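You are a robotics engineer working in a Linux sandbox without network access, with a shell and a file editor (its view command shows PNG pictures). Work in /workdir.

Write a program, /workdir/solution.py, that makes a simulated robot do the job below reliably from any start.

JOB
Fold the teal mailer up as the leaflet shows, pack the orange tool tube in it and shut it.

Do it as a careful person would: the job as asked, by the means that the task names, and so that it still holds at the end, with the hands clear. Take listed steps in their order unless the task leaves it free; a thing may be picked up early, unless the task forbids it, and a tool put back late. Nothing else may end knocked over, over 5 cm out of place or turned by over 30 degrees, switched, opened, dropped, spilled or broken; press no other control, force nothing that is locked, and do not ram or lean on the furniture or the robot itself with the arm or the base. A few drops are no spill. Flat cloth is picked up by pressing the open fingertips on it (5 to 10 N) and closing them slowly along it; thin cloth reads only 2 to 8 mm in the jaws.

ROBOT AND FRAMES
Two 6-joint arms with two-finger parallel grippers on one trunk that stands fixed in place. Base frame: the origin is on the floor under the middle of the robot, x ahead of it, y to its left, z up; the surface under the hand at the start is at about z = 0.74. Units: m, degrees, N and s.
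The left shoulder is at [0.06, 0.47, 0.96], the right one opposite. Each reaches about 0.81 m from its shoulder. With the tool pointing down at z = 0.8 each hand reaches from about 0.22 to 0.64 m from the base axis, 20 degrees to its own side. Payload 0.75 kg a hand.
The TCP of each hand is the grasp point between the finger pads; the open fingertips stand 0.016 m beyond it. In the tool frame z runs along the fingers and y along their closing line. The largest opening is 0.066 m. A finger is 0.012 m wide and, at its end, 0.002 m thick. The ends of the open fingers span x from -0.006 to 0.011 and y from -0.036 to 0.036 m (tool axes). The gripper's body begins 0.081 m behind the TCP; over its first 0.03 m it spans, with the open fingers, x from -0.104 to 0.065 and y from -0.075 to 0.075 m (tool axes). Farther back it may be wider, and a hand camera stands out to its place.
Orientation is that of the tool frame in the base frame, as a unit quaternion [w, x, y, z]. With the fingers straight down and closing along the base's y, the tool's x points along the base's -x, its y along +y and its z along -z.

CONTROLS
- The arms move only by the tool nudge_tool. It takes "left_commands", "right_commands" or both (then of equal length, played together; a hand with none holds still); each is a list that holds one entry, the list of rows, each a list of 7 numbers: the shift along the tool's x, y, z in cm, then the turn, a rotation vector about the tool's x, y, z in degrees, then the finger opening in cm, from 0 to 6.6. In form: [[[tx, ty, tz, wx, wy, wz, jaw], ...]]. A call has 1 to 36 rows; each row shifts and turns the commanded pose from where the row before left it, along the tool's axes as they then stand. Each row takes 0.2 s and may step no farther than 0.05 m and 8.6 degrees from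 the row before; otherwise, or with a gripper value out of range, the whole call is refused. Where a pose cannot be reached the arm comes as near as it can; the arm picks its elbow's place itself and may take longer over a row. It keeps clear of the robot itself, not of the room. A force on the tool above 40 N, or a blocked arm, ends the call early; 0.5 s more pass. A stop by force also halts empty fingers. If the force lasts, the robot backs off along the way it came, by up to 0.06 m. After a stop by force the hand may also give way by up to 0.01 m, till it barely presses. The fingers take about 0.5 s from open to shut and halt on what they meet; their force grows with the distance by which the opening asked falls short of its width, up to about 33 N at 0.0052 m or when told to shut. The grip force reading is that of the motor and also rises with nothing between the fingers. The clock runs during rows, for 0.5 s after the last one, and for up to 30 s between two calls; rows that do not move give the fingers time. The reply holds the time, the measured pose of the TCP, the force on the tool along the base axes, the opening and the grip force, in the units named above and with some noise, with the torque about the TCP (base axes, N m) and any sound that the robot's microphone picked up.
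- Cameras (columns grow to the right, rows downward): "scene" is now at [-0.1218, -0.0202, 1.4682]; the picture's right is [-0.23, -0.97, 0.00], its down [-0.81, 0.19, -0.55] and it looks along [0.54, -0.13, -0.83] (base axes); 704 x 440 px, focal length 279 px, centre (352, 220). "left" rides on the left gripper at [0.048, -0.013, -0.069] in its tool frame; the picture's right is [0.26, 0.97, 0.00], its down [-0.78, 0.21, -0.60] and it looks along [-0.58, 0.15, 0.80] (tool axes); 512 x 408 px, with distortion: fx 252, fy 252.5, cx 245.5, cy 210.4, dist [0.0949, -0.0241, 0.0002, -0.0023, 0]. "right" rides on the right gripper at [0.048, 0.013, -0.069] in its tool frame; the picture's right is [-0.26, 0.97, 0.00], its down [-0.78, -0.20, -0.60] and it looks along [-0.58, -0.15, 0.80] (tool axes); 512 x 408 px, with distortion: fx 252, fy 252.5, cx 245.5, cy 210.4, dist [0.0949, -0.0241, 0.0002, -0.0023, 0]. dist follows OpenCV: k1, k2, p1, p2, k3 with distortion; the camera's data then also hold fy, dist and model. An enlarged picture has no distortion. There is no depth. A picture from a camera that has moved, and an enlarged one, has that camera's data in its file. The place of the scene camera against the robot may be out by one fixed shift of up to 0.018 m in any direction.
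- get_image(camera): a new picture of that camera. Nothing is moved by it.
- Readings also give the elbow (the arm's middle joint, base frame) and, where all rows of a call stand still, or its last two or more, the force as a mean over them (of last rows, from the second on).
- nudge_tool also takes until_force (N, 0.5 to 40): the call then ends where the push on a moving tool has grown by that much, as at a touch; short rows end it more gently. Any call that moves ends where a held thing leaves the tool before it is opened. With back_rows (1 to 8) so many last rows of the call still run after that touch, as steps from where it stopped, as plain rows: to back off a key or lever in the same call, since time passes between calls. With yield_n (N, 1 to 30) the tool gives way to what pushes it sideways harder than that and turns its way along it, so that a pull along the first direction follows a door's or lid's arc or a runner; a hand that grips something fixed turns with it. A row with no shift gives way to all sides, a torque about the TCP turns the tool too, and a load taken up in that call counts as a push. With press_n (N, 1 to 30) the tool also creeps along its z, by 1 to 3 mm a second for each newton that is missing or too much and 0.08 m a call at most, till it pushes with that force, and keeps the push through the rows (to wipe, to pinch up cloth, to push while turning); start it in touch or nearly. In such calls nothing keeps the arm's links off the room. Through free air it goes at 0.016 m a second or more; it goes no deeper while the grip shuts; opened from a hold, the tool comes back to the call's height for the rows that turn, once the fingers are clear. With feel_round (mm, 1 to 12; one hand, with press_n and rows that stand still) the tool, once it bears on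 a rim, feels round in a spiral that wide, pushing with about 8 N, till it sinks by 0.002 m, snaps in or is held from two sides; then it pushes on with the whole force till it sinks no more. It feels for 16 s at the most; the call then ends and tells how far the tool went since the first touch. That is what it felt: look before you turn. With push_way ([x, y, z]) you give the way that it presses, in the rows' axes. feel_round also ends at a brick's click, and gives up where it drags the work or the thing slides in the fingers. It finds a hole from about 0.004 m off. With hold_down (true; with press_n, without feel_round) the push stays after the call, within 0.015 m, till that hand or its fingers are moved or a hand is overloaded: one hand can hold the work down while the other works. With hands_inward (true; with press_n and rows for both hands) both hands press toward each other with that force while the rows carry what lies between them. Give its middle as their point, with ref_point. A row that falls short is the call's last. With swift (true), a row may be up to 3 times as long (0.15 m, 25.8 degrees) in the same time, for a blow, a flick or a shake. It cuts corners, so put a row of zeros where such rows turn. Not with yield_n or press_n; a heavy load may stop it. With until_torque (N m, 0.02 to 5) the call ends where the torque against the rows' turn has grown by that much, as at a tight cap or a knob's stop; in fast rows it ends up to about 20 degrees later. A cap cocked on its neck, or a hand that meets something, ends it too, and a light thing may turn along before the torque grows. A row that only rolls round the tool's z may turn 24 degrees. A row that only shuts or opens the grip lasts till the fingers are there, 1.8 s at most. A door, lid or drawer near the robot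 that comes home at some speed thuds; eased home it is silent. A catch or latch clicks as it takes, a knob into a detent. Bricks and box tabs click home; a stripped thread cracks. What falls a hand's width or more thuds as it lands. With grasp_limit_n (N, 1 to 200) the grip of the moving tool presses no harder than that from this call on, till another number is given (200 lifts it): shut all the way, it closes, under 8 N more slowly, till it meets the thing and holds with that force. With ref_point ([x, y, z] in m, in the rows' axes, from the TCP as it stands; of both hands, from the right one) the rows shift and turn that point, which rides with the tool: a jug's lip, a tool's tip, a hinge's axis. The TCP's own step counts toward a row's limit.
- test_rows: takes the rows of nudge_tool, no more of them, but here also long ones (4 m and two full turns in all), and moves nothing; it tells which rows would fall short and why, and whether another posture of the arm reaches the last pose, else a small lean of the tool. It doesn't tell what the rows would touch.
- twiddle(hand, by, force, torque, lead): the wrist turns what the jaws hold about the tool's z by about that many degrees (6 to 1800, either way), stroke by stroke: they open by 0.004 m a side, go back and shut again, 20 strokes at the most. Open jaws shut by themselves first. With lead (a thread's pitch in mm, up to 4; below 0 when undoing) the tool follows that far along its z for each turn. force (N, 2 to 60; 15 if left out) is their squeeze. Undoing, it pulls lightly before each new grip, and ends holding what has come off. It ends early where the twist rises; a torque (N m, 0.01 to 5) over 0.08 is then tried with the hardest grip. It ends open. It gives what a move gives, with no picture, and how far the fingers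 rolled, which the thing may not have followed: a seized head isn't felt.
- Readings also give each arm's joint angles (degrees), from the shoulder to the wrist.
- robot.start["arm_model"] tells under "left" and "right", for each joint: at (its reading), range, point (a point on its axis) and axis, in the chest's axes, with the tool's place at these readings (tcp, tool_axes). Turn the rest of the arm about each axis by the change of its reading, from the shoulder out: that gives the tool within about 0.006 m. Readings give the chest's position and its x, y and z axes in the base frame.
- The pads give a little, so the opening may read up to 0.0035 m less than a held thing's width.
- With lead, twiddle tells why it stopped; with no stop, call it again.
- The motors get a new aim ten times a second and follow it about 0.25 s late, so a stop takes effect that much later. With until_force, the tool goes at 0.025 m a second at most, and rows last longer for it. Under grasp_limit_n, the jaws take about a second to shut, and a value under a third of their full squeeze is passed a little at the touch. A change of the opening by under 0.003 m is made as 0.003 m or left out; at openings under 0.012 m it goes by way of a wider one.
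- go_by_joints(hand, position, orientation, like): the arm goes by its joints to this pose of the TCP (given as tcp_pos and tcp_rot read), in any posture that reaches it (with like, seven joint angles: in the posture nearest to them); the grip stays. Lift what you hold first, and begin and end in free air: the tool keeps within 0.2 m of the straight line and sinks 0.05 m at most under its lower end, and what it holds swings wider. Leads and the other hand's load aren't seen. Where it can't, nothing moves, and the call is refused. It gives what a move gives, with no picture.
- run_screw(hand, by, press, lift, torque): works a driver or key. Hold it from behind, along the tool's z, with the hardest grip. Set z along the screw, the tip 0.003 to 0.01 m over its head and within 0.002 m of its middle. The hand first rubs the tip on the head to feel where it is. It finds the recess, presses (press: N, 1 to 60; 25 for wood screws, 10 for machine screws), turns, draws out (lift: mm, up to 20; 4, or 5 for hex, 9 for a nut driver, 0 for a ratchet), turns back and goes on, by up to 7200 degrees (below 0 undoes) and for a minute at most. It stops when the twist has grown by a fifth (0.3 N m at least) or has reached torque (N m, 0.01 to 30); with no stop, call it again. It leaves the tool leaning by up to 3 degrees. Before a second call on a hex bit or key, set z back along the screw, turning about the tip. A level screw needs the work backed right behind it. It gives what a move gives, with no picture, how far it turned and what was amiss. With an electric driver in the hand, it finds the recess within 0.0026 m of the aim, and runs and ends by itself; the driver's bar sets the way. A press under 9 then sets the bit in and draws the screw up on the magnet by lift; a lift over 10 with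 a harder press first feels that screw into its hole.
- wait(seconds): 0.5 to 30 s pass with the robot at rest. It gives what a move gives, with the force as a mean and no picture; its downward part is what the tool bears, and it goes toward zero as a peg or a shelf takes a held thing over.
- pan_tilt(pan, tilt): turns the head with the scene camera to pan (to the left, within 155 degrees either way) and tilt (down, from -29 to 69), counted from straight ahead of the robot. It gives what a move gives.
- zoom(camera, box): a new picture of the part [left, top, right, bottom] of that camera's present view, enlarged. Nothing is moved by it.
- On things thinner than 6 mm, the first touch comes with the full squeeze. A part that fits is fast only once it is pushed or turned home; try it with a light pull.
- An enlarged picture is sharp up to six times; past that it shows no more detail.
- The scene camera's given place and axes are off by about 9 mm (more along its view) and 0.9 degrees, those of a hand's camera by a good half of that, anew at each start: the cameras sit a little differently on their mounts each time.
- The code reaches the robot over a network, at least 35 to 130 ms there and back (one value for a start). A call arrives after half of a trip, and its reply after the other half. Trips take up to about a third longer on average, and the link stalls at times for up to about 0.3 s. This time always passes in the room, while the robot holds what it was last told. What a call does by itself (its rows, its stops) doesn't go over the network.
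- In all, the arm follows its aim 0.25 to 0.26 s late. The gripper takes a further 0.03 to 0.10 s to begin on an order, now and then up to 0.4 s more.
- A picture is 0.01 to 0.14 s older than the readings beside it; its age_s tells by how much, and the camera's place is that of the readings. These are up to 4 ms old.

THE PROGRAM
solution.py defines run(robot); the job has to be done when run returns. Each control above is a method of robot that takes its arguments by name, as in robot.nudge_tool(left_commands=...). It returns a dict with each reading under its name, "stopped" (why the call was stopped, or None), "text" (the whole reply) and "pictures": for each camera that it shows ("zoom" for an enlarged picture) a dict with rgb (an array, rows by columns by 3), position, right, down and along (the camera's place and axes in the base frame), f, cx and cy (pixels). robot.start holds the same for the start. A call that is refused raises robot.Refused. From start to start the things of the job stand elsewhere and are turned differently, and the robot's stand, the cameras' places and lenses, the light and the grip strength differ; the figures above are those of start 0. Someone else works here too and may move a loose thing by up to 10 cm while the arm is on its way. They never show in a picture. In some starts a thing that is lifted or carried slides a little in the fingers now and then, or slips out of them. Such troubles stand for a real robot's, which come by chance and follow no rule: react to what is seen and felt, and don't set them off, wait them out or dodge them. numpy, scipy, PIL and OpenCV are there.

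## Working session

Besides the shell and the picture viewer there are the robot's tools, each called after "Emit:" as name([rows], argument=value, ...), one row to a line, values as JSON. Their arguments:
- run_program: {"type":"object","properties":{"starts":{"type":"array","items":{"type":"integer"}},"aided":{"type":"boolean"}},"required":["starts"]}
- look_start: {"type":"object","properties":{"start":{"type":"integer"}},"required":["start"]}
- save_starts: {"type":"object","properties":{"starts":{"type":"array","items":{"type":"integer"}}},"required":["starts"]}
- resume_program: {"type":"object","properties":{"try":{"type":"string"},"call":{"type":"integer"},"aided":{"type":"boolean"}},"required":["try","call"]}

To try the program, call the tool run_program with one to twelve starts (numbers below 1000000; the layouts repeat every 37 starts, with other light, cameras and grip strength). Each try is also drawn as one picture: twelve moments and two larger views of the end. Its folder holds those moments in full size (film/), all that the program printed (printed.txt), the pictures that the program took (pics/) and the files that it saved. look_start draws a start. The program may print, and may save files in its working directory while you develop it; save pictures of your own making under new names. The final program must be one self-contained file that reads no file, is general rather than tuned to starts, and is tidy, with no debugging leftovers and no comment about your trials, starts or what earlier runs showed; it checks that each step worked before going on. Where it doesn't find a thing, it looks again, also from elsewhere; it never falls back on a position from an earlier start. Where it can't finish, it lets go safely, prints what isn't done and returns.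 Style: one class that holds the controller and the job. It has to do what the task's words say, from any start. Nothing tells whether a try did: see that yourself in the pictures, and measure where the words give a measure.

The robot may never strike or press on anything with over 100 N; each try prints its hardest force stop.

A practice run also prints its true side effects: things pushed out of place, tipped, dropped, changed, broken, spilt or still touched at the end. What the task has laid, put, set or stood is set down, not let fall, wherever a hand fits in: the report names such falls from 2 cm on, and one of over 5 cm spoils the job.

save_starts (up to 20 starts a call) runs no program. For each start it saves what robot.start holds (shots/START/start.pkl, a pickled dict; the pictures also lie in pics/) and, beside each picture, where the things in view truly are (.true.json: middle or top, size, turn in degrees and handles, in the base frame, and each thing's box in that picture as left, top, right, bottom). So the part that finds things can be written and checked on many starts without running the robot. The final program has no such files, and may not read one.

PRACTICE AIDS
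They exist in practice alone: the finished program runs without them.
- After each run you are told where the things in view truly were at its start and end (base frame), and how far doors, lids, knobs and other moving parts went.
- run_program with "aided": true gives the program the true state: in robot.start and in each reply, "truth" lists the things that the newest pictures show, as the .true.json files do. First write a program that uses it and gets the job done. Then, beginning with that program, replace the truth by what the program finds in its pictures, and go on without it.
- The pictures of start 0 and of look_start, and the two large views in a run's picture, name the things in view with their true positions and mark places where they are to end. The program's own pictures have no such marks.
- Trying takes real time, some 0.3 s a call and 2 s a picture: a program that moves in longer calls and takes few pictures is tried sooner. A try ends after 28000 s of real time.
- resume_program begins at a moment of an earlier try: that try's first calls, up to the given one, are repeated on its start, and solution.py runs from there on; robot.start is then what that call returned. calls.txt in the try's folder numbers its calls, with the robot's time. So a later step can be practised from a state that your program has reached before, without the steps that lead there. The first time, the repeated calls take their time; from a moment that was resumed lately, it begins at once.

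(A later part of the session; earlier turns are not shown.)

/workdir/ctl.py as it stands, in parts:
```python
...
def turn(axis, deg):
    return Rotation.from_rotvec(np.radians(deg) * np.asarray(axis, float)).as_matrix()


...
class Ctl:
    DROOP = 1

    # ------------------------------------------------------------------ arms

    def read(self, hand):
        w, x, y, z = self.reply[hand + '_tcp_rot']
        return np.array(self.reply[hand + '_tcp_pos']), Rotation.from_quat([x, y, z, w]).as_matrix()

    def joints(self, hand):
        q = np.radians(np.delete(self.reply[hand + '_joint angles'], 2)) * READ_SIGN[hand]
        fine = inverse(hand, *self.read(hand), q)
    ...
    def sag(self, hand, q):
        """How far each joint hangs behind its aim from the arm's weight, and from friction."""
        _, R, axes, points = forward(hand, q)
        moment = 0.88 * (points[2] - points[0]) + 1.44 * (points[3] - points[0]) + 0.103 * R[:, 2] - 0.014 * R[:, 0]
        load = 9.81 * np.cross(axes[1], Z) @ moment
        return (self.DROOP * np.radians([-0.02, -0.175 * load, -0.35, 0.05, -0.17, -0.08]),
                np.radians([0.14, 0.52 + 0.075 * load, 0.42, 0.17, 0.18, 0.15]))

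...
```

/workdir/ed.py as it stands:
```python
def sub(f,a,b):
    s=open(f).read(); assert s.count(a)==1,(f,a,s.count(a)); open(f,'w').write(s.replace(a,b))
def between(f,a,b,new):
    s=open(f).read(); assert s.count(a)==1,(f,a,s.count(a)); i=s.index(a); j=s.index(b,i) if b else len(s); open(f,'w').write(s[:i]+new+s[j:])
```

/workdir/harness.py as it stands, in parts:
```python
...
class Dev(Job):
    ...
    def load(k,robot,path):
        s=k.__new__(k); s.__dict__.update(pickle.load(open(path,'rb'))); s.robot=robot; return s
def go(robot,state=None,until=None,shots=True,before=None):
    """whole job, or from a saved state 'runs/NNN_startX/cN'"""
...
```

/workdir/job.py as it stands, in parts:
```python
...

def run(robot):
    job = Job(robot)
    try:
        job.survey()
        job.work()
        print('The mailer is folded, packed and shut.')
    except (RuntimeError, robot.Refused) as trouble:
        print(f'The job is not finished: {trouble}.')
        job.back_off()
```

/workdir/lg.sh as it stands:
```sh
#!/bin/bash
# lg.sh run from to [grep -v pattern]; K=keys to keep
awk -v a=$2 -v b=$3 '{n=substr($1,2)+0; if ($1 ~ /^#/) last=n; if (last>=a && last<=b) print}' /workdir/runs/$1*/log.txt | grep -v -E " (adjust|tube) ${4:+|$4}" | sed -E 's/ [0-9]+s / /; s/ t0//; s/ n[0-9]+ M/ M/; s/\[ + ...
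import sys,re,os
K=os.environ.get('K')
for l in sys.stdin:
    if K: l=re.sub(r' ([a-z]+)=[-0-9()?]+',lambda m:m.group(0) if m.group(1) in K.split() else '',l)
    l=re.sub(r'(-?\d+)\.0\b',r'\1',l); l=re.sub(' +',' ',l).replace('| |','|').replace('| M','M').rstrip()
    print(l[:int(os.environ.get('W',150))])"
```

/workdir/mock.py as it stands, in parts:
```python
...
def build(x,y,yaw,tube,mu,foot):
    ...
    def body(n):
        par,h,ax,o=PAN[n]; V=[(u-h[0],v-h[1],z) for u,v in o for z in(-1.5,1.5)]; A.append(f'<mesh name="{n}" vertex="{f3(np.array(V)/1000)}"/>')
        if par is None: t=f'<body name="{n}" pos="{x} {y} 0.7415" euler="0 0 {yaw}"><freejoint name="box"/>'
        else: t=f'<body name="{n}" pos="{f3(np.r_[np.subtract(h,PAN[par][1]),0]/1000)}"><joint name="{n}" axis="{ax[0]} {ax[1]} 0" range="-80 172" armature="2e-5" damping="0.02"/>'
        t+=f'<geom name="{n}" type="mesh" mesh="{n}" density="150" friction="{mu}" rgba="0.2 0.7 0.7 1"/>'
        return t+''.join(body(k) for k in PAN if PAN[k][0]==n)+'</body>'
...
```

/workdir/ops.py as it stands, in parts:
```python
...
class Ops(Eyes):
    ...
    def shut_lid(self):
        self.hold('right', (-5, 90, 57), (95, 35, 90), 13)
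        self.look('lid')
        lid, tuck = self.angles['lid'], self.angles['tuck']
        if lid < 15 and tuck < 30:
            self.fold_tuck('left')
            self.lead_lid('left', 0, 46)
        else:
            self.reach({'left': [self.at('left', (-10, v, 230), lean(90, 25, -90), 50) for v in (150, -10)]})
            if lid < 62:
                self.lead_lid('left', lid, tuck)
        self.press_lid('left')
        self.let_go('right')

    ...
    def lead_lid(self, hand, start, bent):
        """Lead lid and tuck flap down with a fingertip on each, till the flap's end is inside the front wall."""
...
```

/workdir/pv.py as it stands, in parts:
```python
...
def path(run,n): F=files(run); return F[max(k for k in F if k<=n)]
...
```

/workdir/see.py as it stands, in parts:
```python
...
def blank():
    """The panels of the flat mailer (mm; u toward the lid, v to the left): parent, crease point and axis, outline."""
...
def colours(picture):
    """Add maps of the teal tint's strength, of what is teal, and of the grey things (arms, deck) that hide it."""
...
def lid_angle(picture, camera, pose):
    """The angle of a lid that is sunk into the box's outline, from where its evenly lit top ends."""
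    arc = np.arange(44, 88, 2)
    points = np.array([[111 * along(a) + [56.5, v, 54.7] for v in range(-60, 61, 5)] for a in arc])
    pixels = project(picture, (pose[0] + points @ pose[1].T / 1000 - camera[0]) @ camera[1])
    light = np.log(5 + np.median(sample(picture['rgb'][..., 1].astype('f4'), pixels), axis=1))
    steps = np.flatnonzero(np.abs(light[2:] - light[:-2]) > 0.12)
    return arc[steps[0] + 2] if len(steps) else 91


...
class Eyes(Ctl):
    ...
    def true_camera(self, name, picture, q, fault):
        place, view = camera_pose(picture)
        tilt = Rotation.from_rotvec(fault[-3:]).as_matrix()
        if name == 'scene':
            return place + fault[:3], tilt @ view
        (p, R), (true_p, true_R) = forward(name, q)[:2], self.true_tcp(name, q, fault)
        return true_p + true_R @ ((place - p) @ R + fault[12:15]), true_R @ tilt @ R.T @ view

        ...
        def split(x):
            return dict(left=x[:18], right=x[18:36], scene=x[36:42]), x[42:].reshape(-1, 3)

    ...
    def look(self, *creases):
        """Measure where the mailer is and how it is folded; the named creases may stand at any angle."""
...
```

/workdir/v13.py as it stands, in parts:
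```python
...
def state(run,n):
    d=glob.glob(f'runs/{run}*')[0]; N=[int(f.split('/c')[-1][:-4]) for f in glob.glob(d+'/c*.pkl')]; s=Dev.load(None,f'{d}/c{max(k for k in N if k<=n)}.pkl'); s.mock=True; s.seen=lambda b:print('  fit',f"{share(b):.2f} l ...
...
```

```bash
cd /workdir; K="l t" W=120 ./lg.sh 062 620 800
```

```text
#620 shut 8 100 40.7 | l=7 t=104 M[0 -4 0] -0
#621 shut 12 108 34.9
#622 shut 22 108 35.6 lerr[5 0 8]
#624 shut 33 108 41.4 | l=26 t=110 M[0 -4 0] -0 lerr[2 -1 6]
#625 shut 44 110 41.4 lerr[-4 -1 -6]
#629 shut 54 113 38.9 | l=55 t=118 M[2 -2 0] -1 rerr[-2 -5 -2]
#634 look 384 19 2 sh0.77 M[1 -3 -1] 0 | l=27 t=66(68)
#634 STEP shut the lid
#637 look 384 19 2 sh0.76 M[1 -3 -1] 0 | l=27 t=66(68)
#641 look 384 20 2 sh0.75 M[1 -4 -1] 0 | l=27 t=66(68)
#642 look 384 20 2 sh0.75 M[1 -4 -1] 0 | l=27 t=66(68)
#646 shut 3 70.2 53.3
#647 shut 6 74.2 53.3
#649 shut 8 84 50.8 | l=28 t=88 M[1 -4 0] 0
#651 shut 8 100 42.8 | l=27 t=101 M[1 -4 0] 0
#652 shut 12 108 36
#653 shut 22 108 36
#655 shut 33 108 36.4 | l=33 t=112 M[1 -4 0] 0
#656 shut 44 110 41.8 rerr[-1 -4 0]
#659 shut 54 113 39.2 | l=54 t=116 M[1 -4 0] 0 rerr[-1 -4 0]
#661 shut 61 113 39.2 | l=61 t=118 M[1 -4 0] 0 rerr[-1 -4 0]
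#664 shut 67 111 39.6 | l=70 t=114 M[1 -4 0] -1 lerr[-2 1 -3] rerr[-1 -4 -1]
#666 shut 71 109 39.6 | l=71 t=114 M[1 -4 0] -1 rerr[-1 -4 -1]
#670 shut 74 106 36 | l=71 t=119 M[1 -4 0] -1 lerr[4 1 2] rerr[-1 -4 0]
#675 look 384 20 2 sh0.74 M[1 -4 -1] 0 | l=74(42) t=102(71)
#675 lid 68
#675 STEP shut the lid
#678 look 384 20 2 sh0.75 M[1 -4 0] 0 | l=69(42) t=102(71)
#682 look 384 20 2 sh0.74 M[1 -4 1] 0 | l=69(42) t=102(71)
#683 look 384 20 2 sh0.76 M[1 -4 1] 0 | l=78(42) t=96(71)
#683 lid 68
#687 shut 75 | l=76 t=75 M[1 -4 0] -1 lerr[-5 -2 0] rerr[-3 -4 -1]
#689 shut 77 | l=76 t=70 M[1 -4 0] -1 rerr[-3 -4 -1]
#691 shut 84 | l=83 t=64 M[1 -4 0] -1 lerr[4 2 -1] rerr[-3 -4 -1]
#693 shut 90 | l=86 t=50 M[1 -4 0] -1 lerr[4 2 3] rerr[-3 -4 -1]
#698 look 384 19 2 sh0.87 M[1 -3 0] -1 | l=73(51) t=96(57)
#698 lid 54
#698 STEP shut the lid
#701 look 384 19 2 sh0.76 M[1 -4 0] -1 | l=54(51) t=96(57)
#705 look 384 20 2 sh0.76 M[1 -3 0] -1 | l=54(51) t=96(57)
#706 look 384 20 2 sh0.87 M[1 -3 0] -1 | l=74(51) t=46(57)
#706 lid 54
#710 shut 3 49.8 46.8
#711 shut 6 66 51.8 lerr[2 3 -1]
#713 shut 8 84 52.2 | l=51 t=95 M[1 -3 0] -1 lerr[5 -1 3]
#715 shut 8 100 44.6 | l=52 t=104 M[1 -3 0] -1
#716 shut 12 108 37.8
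#717 shut 22 108 37.8
#719 shut 33 108 37.8 | l=56 t=110 M[1 -4 0] -1
#720 shut 44 110 37.8
#722 shut 54 113 37.8 | l=56 t=114 M[1 -4 0] -1
#725 shut 61 113 38.2 | l=66 t=115 M[1 -3 0] -1 lerr[-1 2 -3]
#728 shut 67 111 41 | l=71 t=115 M[1 -4 0] -1 lerr[1 2 -3]
#731 shut 71 109 39.2 | l=70 t=119 M[2 -4 0] -1 lerr[4 0 1]
#735 shut 74 106 36.7 | l=74 t=111 M[2 -4 0] -1 rerr[-2 -4 0]
#738 shut 75 | l=76 t=100 M[1 -3 0] -1 lerr[-11 -4 0] rerr[-2 -4 0]
#740 shut 77 | l=77 t=100 M[1 -3 0] -1 lerr[-7 -2 1] rerr[-2 -4 0]
#742 shut 84 | l=83 t=96 M[1 -3 0] -1 lerr[-4 -1 0] rerr[-2 -4 -1]
#744 shut 90 | l=91 t=88 M[1 -3 0] -1 lerr[-5 1 -3] rerr[-2 -4 -1]
#749 look 385 20 1 sh0.84 M[0 -3 -1] -0 | l=78(91) t=96?
#749 lid 91
```

```bash
cd /workdir && python3 - <<'EOF'
from ed import *
sub('see.py','''    return arc[steps[0] + 2] if len(steps) else 91
''','''    if not len(steps):
        return 91
    end = arc[steps[0] + 2]
    return end if np.ptp(steps) < 4 and end > 62 else min(end, 50)      # a tuck flap that is in the box shows no lower edge
''')
sub('ops.py',"self.lead_lid('left', lid, tuck)","self.lead_lid('left', lid, np.clip(tuck, 46, 70))")
EOF
cat > v14.py <<'EOF'
from v13 import *
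import see
for run,n in(('062_start2',634),('062_start2',675),('062_start2',698),('062_start2',749)):
    s=state('060_start2',595); s.angles.update(lid=0); Zm=colours(load(pv.path(run,n))); s.picture=lambda p=None:(Zm,s.true_camera('scene',Zm,None,s.fault['scene'])); s.look('lid')
s=state('060_start6',667); Zm=colours(load(pv.path('060_start6',721))); print(lid_angle(Zm,s.true_camera('scene',Zm,None,s.fault['scene']),(np.array([.345,.022,.74]),turn(Z,3))))
EOF
OMP_NUM_THREADS=1 python3 v14.py
cat > build.py <<'EOF'
"""merge ctl/see/ops/job into the one-class file final.py"""
import re,ast,sys
HEAD='''"""Fold the teal mailer, pack the orange tube in it and shut it.

The arms are first measured against the flat blank. From then on a model of the card's panels is fitted to a new picture
after every step, and the next step is chosen from what that shows. Each crease is bent so far past its angle that it
springs back to it.
"""
from collections import Counter
from itertools import product

import cv2
import numpy as np
from scipy.ndimage import map_coordinates
from scipy.optimize import least_squares
from scipy.spatial.transform import Rotation
'''
def parts(f):
    s=open(f).read(); s=re.sub(r'^(from|import) .*\n','',s,flags=re.M)
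    top,_,rest=re.split(r'^(class \w+.*:)\n',s,flags=re.M); body,_,tail=rest.partition('\n\ndef run(')
    return top.strip('\n'),body.strip('\n'),tail
(ct,cb,_),(st,sb,_),(ot,ob,_),(jt,jb,tail)=map(parts,('ctl.py','see.py','ops.py','job.py'))
cb=cb.replace('    DROOP = 1\n\n','').replace('self.DROOP * ','')
init,_,job=jb.partition('\n\n    # ---'); job='    # ---'+job
s=HEAD+'\n'+ct+'\n\n\n'+st+'\n'+ot+'\n\n\nclass Job:\n    """The two arms, the cameras, and the steps of the job."""\n\n'+'\n\n'.join((init,cb,sb,ob,job))+'\n\n\ndef run('+tail
s=re.sub(r'^ *self\.(note|seen)\(.*\n','',s,flags=re.M)
ast.parse(s); open('final.py','w').write(s); print(len(s.split('\n')),'lines; longest',max(map(len,s.split('\n'))))
EOF
python3 build.py; python3 -m pyflakes final.py 2>&1 | head; python3 -c "import final"
```

```text
  fit 0.76 l=30 t=65 [0.384 0.019 0.74 ]
  fit 0.74 l=74 t=102 [0.384 0.02  0.74 ]
   lid 50
  fit 0.89 l=74 t=46 [0.384 0.019 0.74 ]
   lid 50
  fit 0.85 l=78 t=96 [0.385 0.02  0.74 ]
   lid 91
72
1369 lines; longest 142
python3.13: No module named pyflakes
```

```bash
cd /workdir && cat > solution.py <<'EOF'
import sys; sys.path.insert(0,'/workdir')
from harness import *
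def run(robot):
    go(robot)
EOF
cat > st.sh <<'EOF'
#!/bin/bash
# st.sh run : steps per start, compact
for d in /workdir/runs/$1*; do echo "== $(basename $d)"; grep -E "STEP|STOP|REFUSED" $d/log.txt | sed -E 's/ [0-9]+s STEP//; s/ the / /g; s/fold |raise | mailer//g; s/left /l-/; s/right /r-/; s/ $//; s/(STOP.{40}).*/\1/' | tr '\n' ';'; echo; done
EOF
chmod +x st.sh
```

```text
(no output)
```

Emit:
run_program(starts=[4,7,12,13], aided=true)

```text
start 4: the program ran to its end; ended at 1164 s after 754 calls; force stops 0; side effects: none; picture: runs/063_start4/film.png
truly, at the start (base frame, m): teal mailer middle [0.338, -0.158, 0.741], turned -99.0 degrees; orange tool tube middle [0.588, 0.007, 0.753], turned 170.0 degrees; teal mailer inside top [0.342, -0.158, 0.743], turned -99.0 degrees; drilled hub middle [0.439, 0.588, 0.754], turned -110.0 degrees; pin block middle [0.478, 0.485, 0.752], turned -90.0 degrees; studded hub middle [0.457, 0.867, 0.764], turned -76.0 degrees; teal mailer right outer wall middle [0.319, -0.276, 0.741], turned to -0.0 degrees (shut 90.0, open 0.0); teal mailer right wall top middle [0.315, -0.306, 0.741], turned to 0.0 degrees (shut 90.0, open 0.0); teal mailer right back ear middle [0.401, -0.284, 0.741], turned to 0.0 degrees (shut 90.0, open 0.0); teal mailer right inner wall middle [0.31, -0.335, 0.741], turned to 0.0 degrees (shut 90.0, open 0.0); teal mailer right front ear middle [0.24, -0.258, 0.741], turned to -0.0 degrees (shut 90.0, open 0.0); teal mailer back wall middle [0.421, -0.171, 0.741], turned to -0.0 degrees (shut 90.0, open 0.0); teal mailer front wall middle [0.257, -0.145, 0.741], turned to 0.0 degrees (shut 90.0, open 0.0); teal mailer right lid wing middle [0.486, -0.284, 0.741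], turned to 0.0 degrees (shut 90.0, open 0.0); bushed flex ring middle [0.568, 0.855, 0.746], turned -65.0 degrees; teal mailer lid middle [0.501, -0.184, 0.741], turned to -0.0 degrees (shut 90.0, open 0.0)
truly, at the end (base frame, m): teal mailer middle [0.385, 0.0, 0.741], turned -88.0 degrees; orange tool tube middle [0.38, -0.005, 0.756], turned -87.0 degrees; teal mailer inside top [0.389, 0.0, 0.743], turned -88.0 degrees; pin block middle [0.478, 0.485, 0.752], turned -90.0 degrees; teal mailer left wall top middle [0.382, 0.09, 0.795], turned to 90.2 degrees (shut 90.0, open 0.0); teal mailer left back ear middle [0.413, 0.091, 0.766], turned to 89.5 degrees (shut 90.0, open 0.0); teal mailer right wall top middle [0.389, -0.09, 0.794], turned to 93.0 degrees (shut 90.0, open 0.0); teal mailer left outer wall middle [0.381, 0.094, 0.768], turned to 89.5 degrees (shut 90.0, open 0.0); teal mailer left inner wall middle [0.382, 0.087, 0.768], turned to 89.0 degrees (shut 90.0, open 0.0); teal mailer left lid wing middle [0.382, 0.079, 0.773], turned to 98.3 degrees (shut 90.0, open 0.0); teal mailer left front ear middle [0.35, 0.089, 0.767], turned to 89.5 degrees (shut 90.0, open 0.0); teal mailer right outer wall middle [0.389, -0.093, 0.768], turned to 89.5 degrees (shut 90.0, open 0.0); teal mailer right lid wing middle [0.389, -0.079, 0.773], turned to 98.4 degrees (shut 90.0, open 0.0); teal mailer right inner wall middle [0.389, -0.086, 0.768], turned to 86.2 degrees (shut 90.0, open 0.0); teal mailer right front ear middle [0.357, -0.091, 0.767], turned to 89.5 degrees (shut 90.0, open 0.0); drilled hub middle [0.439, 0.588, 0.754], turned -110.0 degrees
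truly, parts that move: teal mailer right outer wall turns from 90 (shut) to 0 (open) degrees: -0 at the start, -0.1 to 90.5 on the way, 89.5 at the end; teal mailer right wall top turns from 90 (shut) to 0 (open) degrees: 0 at the start, -0.4 to 99.3 on the way, 93 at the end; teal mailer right back ear turns from 90 (shut) to 0 (open) degrees: 0 at the start, -27.9 to 172 on the way, 89.5 at the end; teal mailer right inner wall turns from 90 (shut) to 0 (open) degrees: 0 at the start, 0 to 108.7 on the way, 86.2 at the end; teal mailer right front ear turns from 90 (shut) to 0 (open) degrees: -0 at the start, -22.1 to 172 on the way, 89.5 at the end; teal mailer back wall turns from 90 (shut) to 0 (open) degrees: -0 at the start, -0 to 148.2 on the way, 90.9 at the end; teal mailer front wall turns from 90 (shut) to 0 (open) degrees: 0 at the start, 0 to 146 on the way, 89.4 at the end; teal mailer right lid wing turns from 90 (shut) to 0 (open) degrees: 0 at the start, -2.4 to 172 on the way, 98.4 at the end
While trying to raise the front wall: the left front ear did not come up
FINISHED 1163.8
{'slide the mailer': 5, 'raise the front wall': 3, 'fold the right side': 2}

start 7: the program ran to its end; ended at 1253 s after 803 calls; force stops 0; side effects: none; picture: runs/063_start7/film.png
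truly, at the start (base frame, m): teal mailer middle [0.402, -0.082, 0.741], turned -127.0 degrees; orange tool tube middle [0.518, 0.199, 0.753], turned 27.0 degrees; teal mailer inside top [0.405, -0.084, 0.743], turned -127.0 degrees; teal mailer right outer wall middle [0.33, -0.178, 0.741], turned to -0.0 degrees (shut 90.0, open 0.0); teal mailer right wall top middle [0.312, -0.202, 0.741], turned to 0.0 degrees (shut 90.0, open 0.0); teal mailer right front ear middle [0.268, -0.125, 0.741], turned to -0.0 degrees (shut 90.0, open 0.0); teal mailer right inner wall middle [0.294, -0.225, 0.741], turned to 0.0 degrees (shut 90.0, open 0.0); teal mailer right back ear middle [0.398, -0.223, 0.741], turned to 0.0 degrees (shut 90.0, open 0.0); teal mailer front wall middle [0.336, -0.032, 0.741], turned to 0.0 degrees (shut 90.0, open 0.0); teal mailer back wall middle [0.468, -0.132, 0.741], turned to -0.0 degrees (shut 90.0, open 0.0); teal mailer right lid wing middle [0.474, -0.262, 0.741], turned to 0.0 degrees (shut 90.0, open 0.0); teal mailer left front ear middle [0.405, 0.059, 0.741], turned to -0.0 degrees (shut 90.0, open 0.0); red hose plug middle [0.334, -0.369, 0.747], turned 0.0 degrees; teal mailer lid middle [0.533, -0.18, 0.741], turned to -0.0 degrees (shut 90.0, open 0.0); teal mailer left outer wall middle [0.474, 0.014, 0.741], turned to -0.0 degrees (shut 90.0, open 0.0); blue hose plug middle [0.379, -0.394, 0.747], turned 0.0 degrees
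truly, at the end (base frame, m): teal mailer middle [0.387, -0.002, 0.741], turned -88.0 degrees; orange tool tube middle [0.382, -0.001, 0.756], turned 93.0 degrees; teal mailer inside top [0.391, -0.002, 0.743], turned -88.0 degrees; teal mailer right wall top middle [0.391, -0.092, 0.794], turned to 93.7 degrees (shut 90.0, open 0.0); teal mailer left wall top middle [0.384, 0.088, 0.795], turned to 86.4 degrees (shut 90.0, open 0.0); yellow hose plug middle [0.424, -0.389, 0.747], turned 0.0 degrees; teal mailer right back ear middle [0.422, -0.091, 0.766], turned to 89.5 degrees (shut 90.0, open 0.0); teal mailer right outer wall middle [0.391, -0.095, 0.768], turned to 89.5 degrees (shut 90.0, open 0.0); teal mailer left back ear middle [0.415, 0.089, 0.766], turned to 89.5 degrees (shut 90.0, open 0.0); teal mailer right lid wing middle [0.39, -0.081, 0.773], turned to 98.2 degrees (shut 90.0, open 0.0); teal mailer right inner wall middle [0.39, -0.088, 0.768], turned to 85.5 degrees (shut 90.0, open 0.0); teal mailer left outer wall middle [0.384, 0.092, 0.768], turned to 89.5 degrees (shut 90.0, open 0.0); blue hose plug middle [0.379, -0.394, 0.747], turned 0.0 degrees; teal mailer left inner wall middle [0.384, 0.085, 0.769], turned to 92.8 degrees (shut 90.0, open 0.0); teal mailer left lid wing middle [0.385, 0.077, 0.773], turned to 98.3 degrees (shut 90.0, open 0.0); teal mailer right front ear middle [0.359, -0.093, 0.767], turned to 89.5 degrees (shut 90.0, open 0.0)
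truly, parts that move: teal mailer right outer wall turns from 90 (shut) to 0 (open) degrees: -0 at the start, -0.1 to 90.5 on the way, 89.5 at the end; teal mailer right wall top turns from 90 (shut) to 0 (open) degrees: 0 at the start, -0.4 to 99.3 on the way, 93.7 at the end; teal mailer right front ear turns from 90 (shut) to 0 (open) degrees: -0 at the start, -21.4 to 172 on the way, 89.5 at the end; teal mailer right inner wall turns from 90 (shut) to 0 (open) degrees: 0 at the start, -0.5 to 108.8 on the way, 85.5 at the end; teal mailer right back ear turns from 90 (shut) to 0 (open) degrees: 0 at the start, -20.3 to 172 on the way, 89.5 at the end; teal mailer front wall turns from 90 (shut) to 0 (open) degrees: 0 at the start, 0 to 145.7 on the way, 89.4 at the end; teal mailer back wall turns from 90 (shut) to 0 (open) degrees: -0 at the start, -0 to 145 on the way, 91 at the end; teal mailer right lid wing turns from 90 (shut) to 0 (open) degrees: 0 at the start, -2.8 to 172 on the way, 98.2 at the end
While trying to slide the mailer: the left hand cannot reach [0.298 0.108 0.743]
FINISHED 1252.9
{'slide the mailer': 7, 'raise the front wall': 3, 'bring the back wall upright': 2}

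start 12: the program ran to its end; ended at 974 s after 592 calls; force stops 0; side effects: none; picture: runs/063_start12/film.png
truly, at the start (base frame, m): teal mailer middle [0.392, -0.112, 0.741], turned -127.0 degrees; orange tool tube middle [0.545, 0.103, 0.753], turned 5.0 degrees; teal mailer inside top [0.395, -0.114, 0.743], turned -127.0 degrees; teal mailer left front ear middle [0.395, 0.029, 0.741], turned to -0.0 degrees (shut 90.0, open 0.0); teal mailer left inner wall middle [0.499, 0.032, 0.741], turned to 0.0 degrees (shut 90.0, open 0.0); teal mailer left wall top middle [0.482, 0.008, 0.741], turned to 0.0 degrees (shut 90.0, open 0.0); teal mailer right back ear middle [0.389, -0.253, 0.741], turned to 0.0 degrees (shut 90.0, open 0.0); teal mailer left outer wall middle [0.464, -0.016, 0.741], turned to -0.0 degrees (shut 90.0, open 0.0); teal mailer right outer wall middle [0.32, -0.208, 0.741], turned to -0.0 degrees (shut 90.0, open 0.0); teal mailer right lid wing middle [0.464, -0.292, 0.741], turned to 0.0 degrees (shut 90.0, open 0.0); teal mailer right wall top middle [0.302, -0.232, 0.741], turned to 0.0 degrees (shut 90.0, open 0.0); teal mailer back wall middle [0.459, -0.162, 0.741], turned to -0.0 degrees (shut 90.0, open 0.0); teal mailer right inner wall middle [0.285, -0.256, 0.741], turned to 0.0 degrees (shut 90.0, open 0.0); teal mailer lid middle [0.524, -0.21, 0.741], turned to -0.0 degrees (shut 90.0, open 0.0); teal mailer front wall middle [0.326, -0.062, 0.741], turned to 0.0 degrees (shut 90.0, open 0.0); teal mailer right front ear middle [0.258, -0.155, 0.741], turned to -0.0 degrees (shut 90.0, open 0.0)
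truly, at the end (base frame, m): teal mailer middle [0.387, 0.003, 0.741], turned -90.0 degrees; orange tool tube middle [0.484, 0.393, 0.753], turned 35.0 degrees; teal mailer inside top [0.391, 0.003, 0.743], turned -90.0 degrees; teal mailer right lid wing middle [0.456, -0.098, 0.85], turned to 0.9 degrees (shut 90.0, open 0.0); teal mailer left lid wing middle [0.457, 0.104, 0.85], turned to 0.3 degrees (shut 90.0, open 0.0); teal mailer tuck flap middle [0.466, 0.003, 0.926], turned to -0.0 degrees (shut 90.0, open 0.0); teal mailer left inner wall middle [0.387, 0.117, 0.799], turned to 45.7 degrees (shut 90.0, open 0.0); teal mailer left wall top middle [0.388, 0.137, 0.779], turned to 54.0 degrees (shut 90.0, open 0.0); teal mailer right inner wall middle [0.386, -0.176, 0.742], turned to 0.1 degrees (shut 90.0, open 0.0); teal mailer right back ear middle [0.422, -0.086, 0.77], turned to 91.5 degrees (shut 90.0, open 0.0); teal mailer right wall top middle [0.387, -0.146, 0.742], turned to -0.1 degrees (shut 90.0, open 0.0); teal mailer left back ear middle [0.423, 0.099, 0.77], turned to 77.3 degrees (shut 90.0, open 0.0); teal mailer lid middle [0.457, 0.003, 0.849], turned to 0.5 degrees (shut 90.0, open 0.0); teal mailer left outer wall middle [0.387, 0.117, 0.759], turned to 40.2 degrees (shut 90.0, open 0.0); pin block middle [0.478, 0.535, 0.752], turned -90.0 degrees; teal mailer right outer wall middle [0.387, -0.117, 0.742], turned to 0.0 degrees (shut 90.0, open 0.0)
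truly, parts that move: teal mailer left front ear turns from 90 (shut) to 0 (open) degrees: -0 at the start, -38.2 to 172 on the way, 87.3 at the end; teal mailer left inner wall turns from 90 (shut) to 0 (open) degrees: 0 at the start, 0 to 85.5 on the way, 45.7 at the end; teal mailer left wall top turns from 90 (shut) to 0 (open) degrees: 0 at the start, -0.3 to 98.1 on the way, 54 at the end; teal mailer right back ear turns from 90 (shut) to 0 (open) degrees: 0 at the start, -28.1 to 172 on the way, 91.5 at the end; teal mailer left outer wall turns from 90 (shut) to 0 (open) degrees: -0 at the start, -0.1 to 90.7 on the way, 40.2 at the end; teal mailer right outer wall turns from 90 (shut) to 0 (open) degrees: -0 at the start, -0.1 to 0.6 on the way, 0 at the end; teal mailer right lid wing turns from 90 (shut) to 0 (open) degrees: 0 at the start, 0 to 1.2 on the way, 0.9 at the end; teal mailer right wall top turns from 90 (shut) to 0 (open) degrees: 0 at the start, -0.4 to 1 on the way, -0.1 at the end
While trying to fold the left side: the left flap has caught on the ears
FAILED could not bring the back wall upright
{'slide the mailer': 6, 'bring the back wall upright': 6, 'fold the left side': 2}

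start 13: the program ran to its end; ended at 1056 s after 702 calls; force stops 2, the hardest at 50 N; side effects: none; picture: runs/063_start13/film.png
truly, at the start (base frame, m): teal mailer middle [0.259, 0.133, 0.742], turned -53.0 degrees; orange tool tube middle [0.494, 0.275, 0.756], turned -32.0 degrees; teal mailer inside top [0.262, 0.136, 0.743], turned -53.0 degrees; teal mailer right outer wall middle [0.332, 0.038, 0.742], turned to 0.0 degrees (shut 90.0, open 0.0); teal mailer right front ear middle [0.264, -0.007, 0.742], turned to 0.0 degrees (shut 90.0, open 0.0); teal mailer right wall top middle [0.35, 0.014, 0.742], turned to -0.0 degrees (shut 90.0, open 0.0); teal mailer right inner wall middle [0.368, -0.009, 0.742], turned to -0.0 degrees (shut 90.0, open 0.0); teal mailer front wall middle [0.193, 0.083, 0.742], turned to 0.0 degrees (shut 90.0, open 0.0); teal mailer right back ear middle [0.393, 0.092, 0.742], turned to 0.0 degrees (shut 90.0, open 0.0); teal mailer back wall middle [0.325, 0.184, 0.742], turned to 0.0 degrees (shut 90.0, open 0.0); teal mailer right lid wing middle [0.452, 0.154, 0.742], turned to 0.0 degrees (shut 90.0, open 0.0); teal mailer left outer wall middle [0.186, 0.228, 0.742], turned to -0.0 degrees (shut 90.0, open 0.0); teal mailer lid middle [0.389, 0.233, 0.742], turned to 0.0 degrees (shut 90.0, open 0.0); teal mailer left back ear middle [0.254, 0.274, 0.742], turned to -0.0 degrees (shut 90.0, open 0.0); teal mailer left lid wing middle [0.329, 0.314, 0.742], turned to -0.0 degrees (shut 90.0, open 0.0); teal mailer tuck flap middle [0.451, 0.281, 0.742], turned to -0.1 degrees (shut 90.0, open 0.0)
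truly, at the end (base frame, m): teal mailer middle [0.385, 0.047, 0.741], turned -92.0 degrees; teal mailer inside top [0.389, 0.047, 0.743], turned -92.0 degrees; teal mailer left wall top middle [0.389, 0.137, 0.794], turned to 93.1 degrees (shut 90.0, open 0.0); teal mailer left back ear middle [0.42, 0.136, 0.766], turned to 89.5 degrees (shut 90.0, open 0.0); teal mailer left outer wall middle [0.389, 0.141, 0.768], turned to 89.5 degrees (shut 90.0, open 0.0); teal mailer left lid wing middle [0.388, 0.126, 0.773], turned to 98.4 degrees (shut 90.0, open 0.0); teal mailer left inner wall middle [0.388, 0.133, 0.768], turned to 86.1 degrees (shut 90.0, open 0.0); teal mailer left front ear middle [0.357, 0.138, 0.767], turned to 89.5 degrees (shut 90.0, open 0.0); yellow hose plug middle [0.375, -0.339, 0.747], turned 0.0 degrees; teal mailer lid middle [0.386, 0.047, 0.792], turned to 91.4 degrees (shut 90.0, open 0.0); teal mailer back wall middle [0.441, 0.045, 0.768], turned to 91.0 degrees (shut 90.0, open 0.0); blue hose plug middle [0.33, -0.344, 0.747], turned 0.0 degrees; teal mailer right wall top middle [0.382, -0.043, 0.794], turned to 94.0 degrees (shut 90.0, open 0.0); red hose plug middle [0.285, -0.319, 0.747], turned 0.0 degrees; teal mailer tuck flap middle [0.332, 0.049, 0.767], turned to 88.1 degrees (shut 90.0, open 0.0); teal mailer front wall middle [0.329, 0.049, 0.768], turned to 89.3 degrees (shut 90.0, open 0.0)
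truly, parts that move: teal mailer right outer wall turns from 90 (shut) to 0 (open) degrees: 0 at the start, -0.1 to 90.5 on the way, 89.5 at the end; teal mailer right front ear turns from 90 (shut) to 0 (open) degrees: 0 at the start, -23.4 to 172 on the way, 89.5 at the end; teal mailer right wall top turns from 90 (shut) to 0 (open) degrees: -0 at the start, -0.6 to 99.2 on the way, 94 at the end; teal mailer right inner wall turns from 90 (shut) to 0 (open) degrees: -0 at the start, -0 to 108.4 on the way, 85.2 at the end; teal mailer front wall turns from 90 (shut) to 0 (open) degrees: 0 at the start, 0 to 146.5 on the way, 89.3 at the end; teal mailer right back ear turns from 90 (shut) to 0 (open) degrees: 0 at the start, -22.6 to 172 on the way, 89.5 at the end; teal mailer back wall turns from 90 (shut) to 0 (open) degrees: 0 at the start, 0 to 145.8 on the way, 91 at the end; teal mailer right lid wing turns from 90 (shut) to 0 (open) degrees: 0 at the start, -2.6 to 172 on the way, 98.4 at the end
While trying to slide the mailer: stopped in row 5 (right hand): the force on the tool passed its limit at 40 N (the readings are from after the stop); the commanded pose is now the measured one
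While trying to slide the mailer: stopped in row 17 (right hand): the force on the tool passed its limit at 50 N (the readings are from after the stop); the commanded pose is now the measured one
FINISHED 1055.6
{'slide the mailer': 6, 'fold the right side': 2}
```

```bash
cd /workdir; ./st.sh 063
```

```text
== 063_start12
#21 put tube aside;#36 slide;#53 measure arms;#90 back wall;#156 slide;#171 front wall;#233 slide;#248 l-back ear;#276 l-front ear;#304 r-back ear;#332 r-front ear;#360 bring back wall upr-;#379 l-side;#435 bring back wall upr-;#454 slide;#474 bring back wall upr-;#493 bring back wall upr-;#512 slide;#532 l-side;#553 bring back wall upr-;#572 slide;#592 bring back wall upr-;
== 063_start13
#21 put tube aside;#36 slide;#51 measure arms;#88 back wall;#151 slide;STOP #158 stopped in row 5 (r-hand): force o;#164 slide;STOP #171 stopped in row 17 (r-hand): force ;#179 slide;#192 front wall;#254 slide;#276 slide;#291 l-back ear;#319 l-front ear;#347 r-back ear;#375 r-front ear;#403 bring back wall upr-;#422 l-side;#475 r-side;#532 r-side;#569 l-wing;#596 r-wing;#623 pack tube;#644 shut lid;
== 063_start4
#21 put tube aside;#36 slide;#51 measure arms;#88 back wall;#156 slide;#171 front wall;#192 front wall;#244 slide;#261 front wall;#306 slide;#321 l-back ear;#349 l-front ear;#377 r-back ear;#405 r-front ear;#433 bring back wall upr-;#452 slide;#467 l-side;#521 r-side;#577 r-side;#618 l-wing;#645 r-wing;#672 pack tube;#693 shut lid;
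== 063_start7
#21 put tube aside;#36 slide;#52 slide;#69 measure arms;#106 back wall;#170 slide;#185 front wall;#250 slide;#265 front wall;#308 slide;#323 front wall;#365 slide;#380 l-back ear;#408 ease front wall for l-front ear;#427 l-front ear;#455 r-back ear;#483 r-front ear;#511 bring back wall upr-;#530 bring back wall upr-;#549 slide;#564 l-side;#616 r-side;#670 l-wing;#697 r-wing;#724 pack tube;#745 shut lid;
```

```bash
cd /workdir && K="bw fw lo lt li lbe lfe" W=150 ./lg.sh 063_start12 356 553 "roll (58|85)|under|free|pry |open|pried" | grep -v -E "^#(36[0-9]|37[0-4]|38[0-9]|39[0-9]|43[6-9]|44[0-4]|45[5-9]|46|47[5-9]|48[0-4]|49[4-9]|50[0-3]|51[3-9]|52[0-8]).*look"
```

```text
#359 look 388 -2 -0 sh0.79 M[0 3 0] 0 | fw=84? bw=81 lfe=90(92) lbe=92
#360 STEP bring the back wall upright
#372 pushed 56.6 73.8 40.4 | bw=92 fw=86 lbe=92 lfe=92 M[-4 4 0] 2 rerr[-4 0 1]
#378 look 385 -1 2 sh0.83 M[0 3 0] -0 | fw=84? bw=87? lfe=90(92) lbe=91
#379 STEP fold the left side
#401 up -10.6 101.5 42.5 | bw=87 fw=86 lbe=92 lfe=92 li=3 lo=86 lt=14 M[-1 3 0] 1 rerr[-1 -5 1]
#407 roll 74 48 -27.8 86.6 95.5 | bw=87 fw=86 lbe=92 lfe=92 li=5 lo=88 lt=18 M[-1 3 0] 1 rerr[-1 -5 1]
#411 roll 87 110 -27.6 48.1 50.4 | bw=87 fw=86 lbe=96 lfe=94 li=13 lo=91 lt=89 M[-1 3 0] 1 rerr[-1 -6 1]
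#413 roll 87 140 -26.7 58 31.5 | bw=87 fw=86 lbe=95 lfe=94 li=36 lo=91 lt=97 M[-1 2 0] 1 rerr[-1 -6 1]
#416 roll 88 158 -25.3 68.8 22.8 | bw=87 fw=86 lbe=93 lfe=93 li=58 lo=90 lt=98 M[0 1 0] 1 lerr[1 -1 4] rerr[-1 -7 1]
#418 pinch -26.2 85.8 21.9 20.2 | bw=87 fw=86 lbe=89 lfe=89 li=67 lo=89 lt=94 M[-1 2 1] 1 lerr[0 -4 3] rerr[-1 -6 1]
#420 pinch -27.4 87.5 22.9 18.6 | bw=87 fw=86 lbe=89 lfe=89 li=75 lo=89 lt=88 M[-2 3 1] 1 rerr[-2 -5 1]
#422 pinch -27.3 88.4 24 17 | bw=87 fw=86 lbe=89 lfe=89 li=83 lo=89 lt=83 M[-2 3 1] 1 t1 rerr[-2 -4 1]
#424 shear -27.4 89 20.6 17.2 | bw=87 fw=86 lbe=89 lfe=89 li=86 lo=89 lt=82 M[-2 3 0] 1 rerr[-3 -4 1]
#429 seated -14.3 84.8 58.5 | bw=85 fw=86 lbe=93 lfe=89 li=65 lo=53 lt=56 M[-2 3 0] 1 lerr[1 -3 3] rerr[-3 -4 1]
#434 look 385 -3 3 sh0.80 M[0 3 0] 0 | fw=85? bw=84? lfe=103(89) lbe=100(91) lo=50 lt=55 li=48
#435 STEP bring the back wall upright
#447 pushed 57 73.3 41.4 | bw=92 fw=86 lbe=91 lfe=89 li=45 lo=54 lt=53 M[-6 6 0] 4 rerr[-4 -1 1]
#453 look 380 -1 7 sh0.81 M[0 2 0] 0 | fw=85? bw=83? lfe=104? lbe=101? lo=51? lt=54 li=46
#454 STEP slide the mailer
#473 look 388 1 -1 sh0.76 M[-1 3 1] 0 | fw=85? bw=80? lfe=89 lbe=97(77) lo=40 lt=55(53) li=45
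#474 STEP bring the back wall upright
#486 pushed 57.4 74.7 43.2 | bw=92 fw=86 lbe=88 lfe=89 li=43 lo=46 lt=51 M[-6 5 0] 4
#492 look 384 3 3 sh0.84 M[-1 3 0] 0 | fw=86? bw=81? lfe=88? lbe=88 lo=44(46) lt=57(53) li=40(44)
#493 STEP bring the back wall upright
#505 pushed 58.9 73.6 42.8 | bw=92 fw=86 lbe=88 lfe=89 li=43 lo=48 lt=51 M[-5 5 0] 4 rerr[-4 0 1]
#511 look 379 5 7 sh0.83 M[0 3 0] 0 | fw=85? bw=82? lfe=96? lbe=95(88) lo=46? lt=56 li=44
#512 STEP slide the mailer
#531 look 386 1 -0 sh0.76 M[0 3 0] 0 | fw=85? bw=81? lfe=89? lbe=96(76) lo=40(42) lt=60(53) li=40(46)
#532 STEP fold the left side
#535 look 386 1 -0 sh0.79 M[0 3 -1] 0 | fw=85 bw=82 lfe=89 lbe=96(76) lo=39? lt=62? li=39(46)
#539 look 388 2 -0 sh0.76 M[-1 3 0] 0 | fw=86 bw=81 lfe=89 lbe=96(76) lo=39(42) lt=62? li=38(46)
#545 roll 74 48 -26.8 82 105.7 | bw=85 fw=86 lbe=122 lfe=89 li=22 lo=74 lt=86 M[-1 1 0] 0 lerr[-1 -7 11]
#552 look 387 -0 -0 sh0.80 M[0 3 0] 0 | fw=85? bw=84? lfe=87(90) lbe=94(92) lo=50(52) lt=53(55) li=41(38)
#553 STEP bring the back wall upright
```

```bash
cd /workdir && for s in 4 7 12 13; do echo == $s; K="bw fw" W=100 ./lg.sh 063_start$s 100 365 | grep -E -A1 "tipped|pressed" | grep -v -E "^--|tipped" | sed -E 's/ sh0.[0-9]+//' | awk '/look/{if(p)print; p=0} /pressed/{printf "%s %s/%s %s; ", $1,$3,$4,$(NF>8?9:8)($10~/^fw/?$10:""); p=1}'; done; K="bw" W=110 ./lg.sh 063_start13 148 192; grep FORCE runs/063*/log.txt | cut -c10-70
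```

```text
== 4
#140 12/4 bw=144; #142 15.6/2 bw=146; #144 17.3/0.8 bw=147; #146 18/0.1 bw=147; #148 18.1/-0.8 bw=148; #150 17.4/-1.1 bw=148; #154 look 325 2 -6 M[3 0 0] 0 | bw=88
#232 8/-1.8 bw=76fw=144; #234 6.4/-2.6 bw=76fw=145; #236 4/-3.2 bw=76fw=144; #238 3/-3.4 bw=76fw=144; #242 look 452 6 6 M[0 0 -1] 1 | fw=84? bw=78?
#291 8/-2.4 bw=76fw=146; #293 5.8/-2.7 bw=76fw=146; #295 3.4/-2.2 bw=76fw=145; #297 3/-2.3 bw=76fw=145; #301 look 407 7 5 M[50 0 -1] 1 | bw=81?
== 7
#156 12/3 bw=142; #158 14.7/1 bw=144; #160 15.6/-0.1 bw=145; #162 15.5/-1.1 bw=145; #164 14.6/-1.6 bw=145; #168 look 303 2 -9 M[-1 2 0] -0 | bw=85
#235 8/-4.5 bw=75fw=144; #237 4.4/-4.4 bw=75fw=143; #239 3/-4.7 bw=75fw=141; #241 3/-5.1 bw=75fw=141; #245 look 424 9 3 M[43 0 0] 1 | fw=12? bw=71?
#296 8/-1.9 bw=75fw=145; #298 6.3/-2.4 bw=75fw=145; #300 4.1/-2.4 bw=75fw=145; #302 3/-2.4 bw=75fw=144; #306 look 457 5 4 M[-3 1 -1] -0 | fw=85? bw=77?
#353 8/-1.1 bw=75fw=145; #355 7/-1.7 bw=75fw=146; #357 5.4/-2.2 bw=75fw=146; #359 3.5/-2.3 bw=75fw=145; #363 look 462 7 4 M[-3 2 -1] -0 | fw=85? bw=77?
== 12
#140 12/6.1 bw=142; #142 16.5/3.7 bw=144; #144 19.9/1.2 bw=146; #146 21/-0.6 bw=147; #148 20.4/-1.4 bw=148; #150 19.2/-1.6 bw=148; #154 look 321 -13 -4 M[2 3 0] 0 | bw=87
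#221 8/-0.5 bw=75fw=149; #223 7.6/-1.6 bw=75fw=150; #225 6.1/-2.2 bw=75fw=151; #227 4.2/-2.6 bw=75fw=151; #231 look 451 -6 5 M[-1 3 -1] 0 | fw=88? bw=77?
== 13
#139 12/0.6 bw=146; #141 12.5/0.2 bw=146; #143 12.7/-0 bw=146; #145 12.6/0.2 bw=146; #149 look 291 -6 -6 M[0 -3 0] -0 | bw=86
#242 8/-3.7 bw=78fw=146; #244 4.7/-3.7 bw=78fw=146; #246 3/-3.5 bw=78fw=146; #248 3/-4 bw=78fw=146; #252 look 451 8 5 M[-3 -4 -1] -0 | fw=86? bw=79?
#149 look 291 -6 -6 sh0.91 M[0 -3 0] -0 | bw=86
#150 look 291 -6 -6 sh0.90 M[0 -3 0] -0 | bw=86
#151 STEP slide the mailer
#155 look 291 -6 -6 sh0.89 M[0 -3 0] -0 | bw=85?
STOP #158 stopped in row 5 (right hand): the force on the tool passed its limit at 40 N (the readings are from
#163 look 298 -5 -5 sh0.89 M[-1 -4 0] 0 | bw=85?
#164 STEP slide the mailer
#168 look 298 -5 -5 sh0.89 M[0 -4 0] 0 | bw=85?
STOP #171 stopped in row 17 (right hand): the force on the tool passed its limit at 50 N (the readings are fro
#176 look 299 -5 -2 sh0.07 M[95 5 0] -1 | bw=84?
#178 look 396 -1 -3 sh0.86 M[-1 -3 1] 0 | bw=83?
#179 STEP slide the mailer
#183 look 396 -1 -3 sh0.86 M[-1 -3 1] 0 | bw=83?
#187 look 417 0 -0 sh0.88 M[-2 -4 1] -1 | bw=82?
#191 look 418 1 -0 sh0.88 M[-3 -4 0] 0 | bw=83?
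#192 STEP raise the front wall
start12/log.txt:#162 274s FORCE r [ -7 -14  28]
start13/log.txt:#47 73s FORCE r [-10 -14  26]
```

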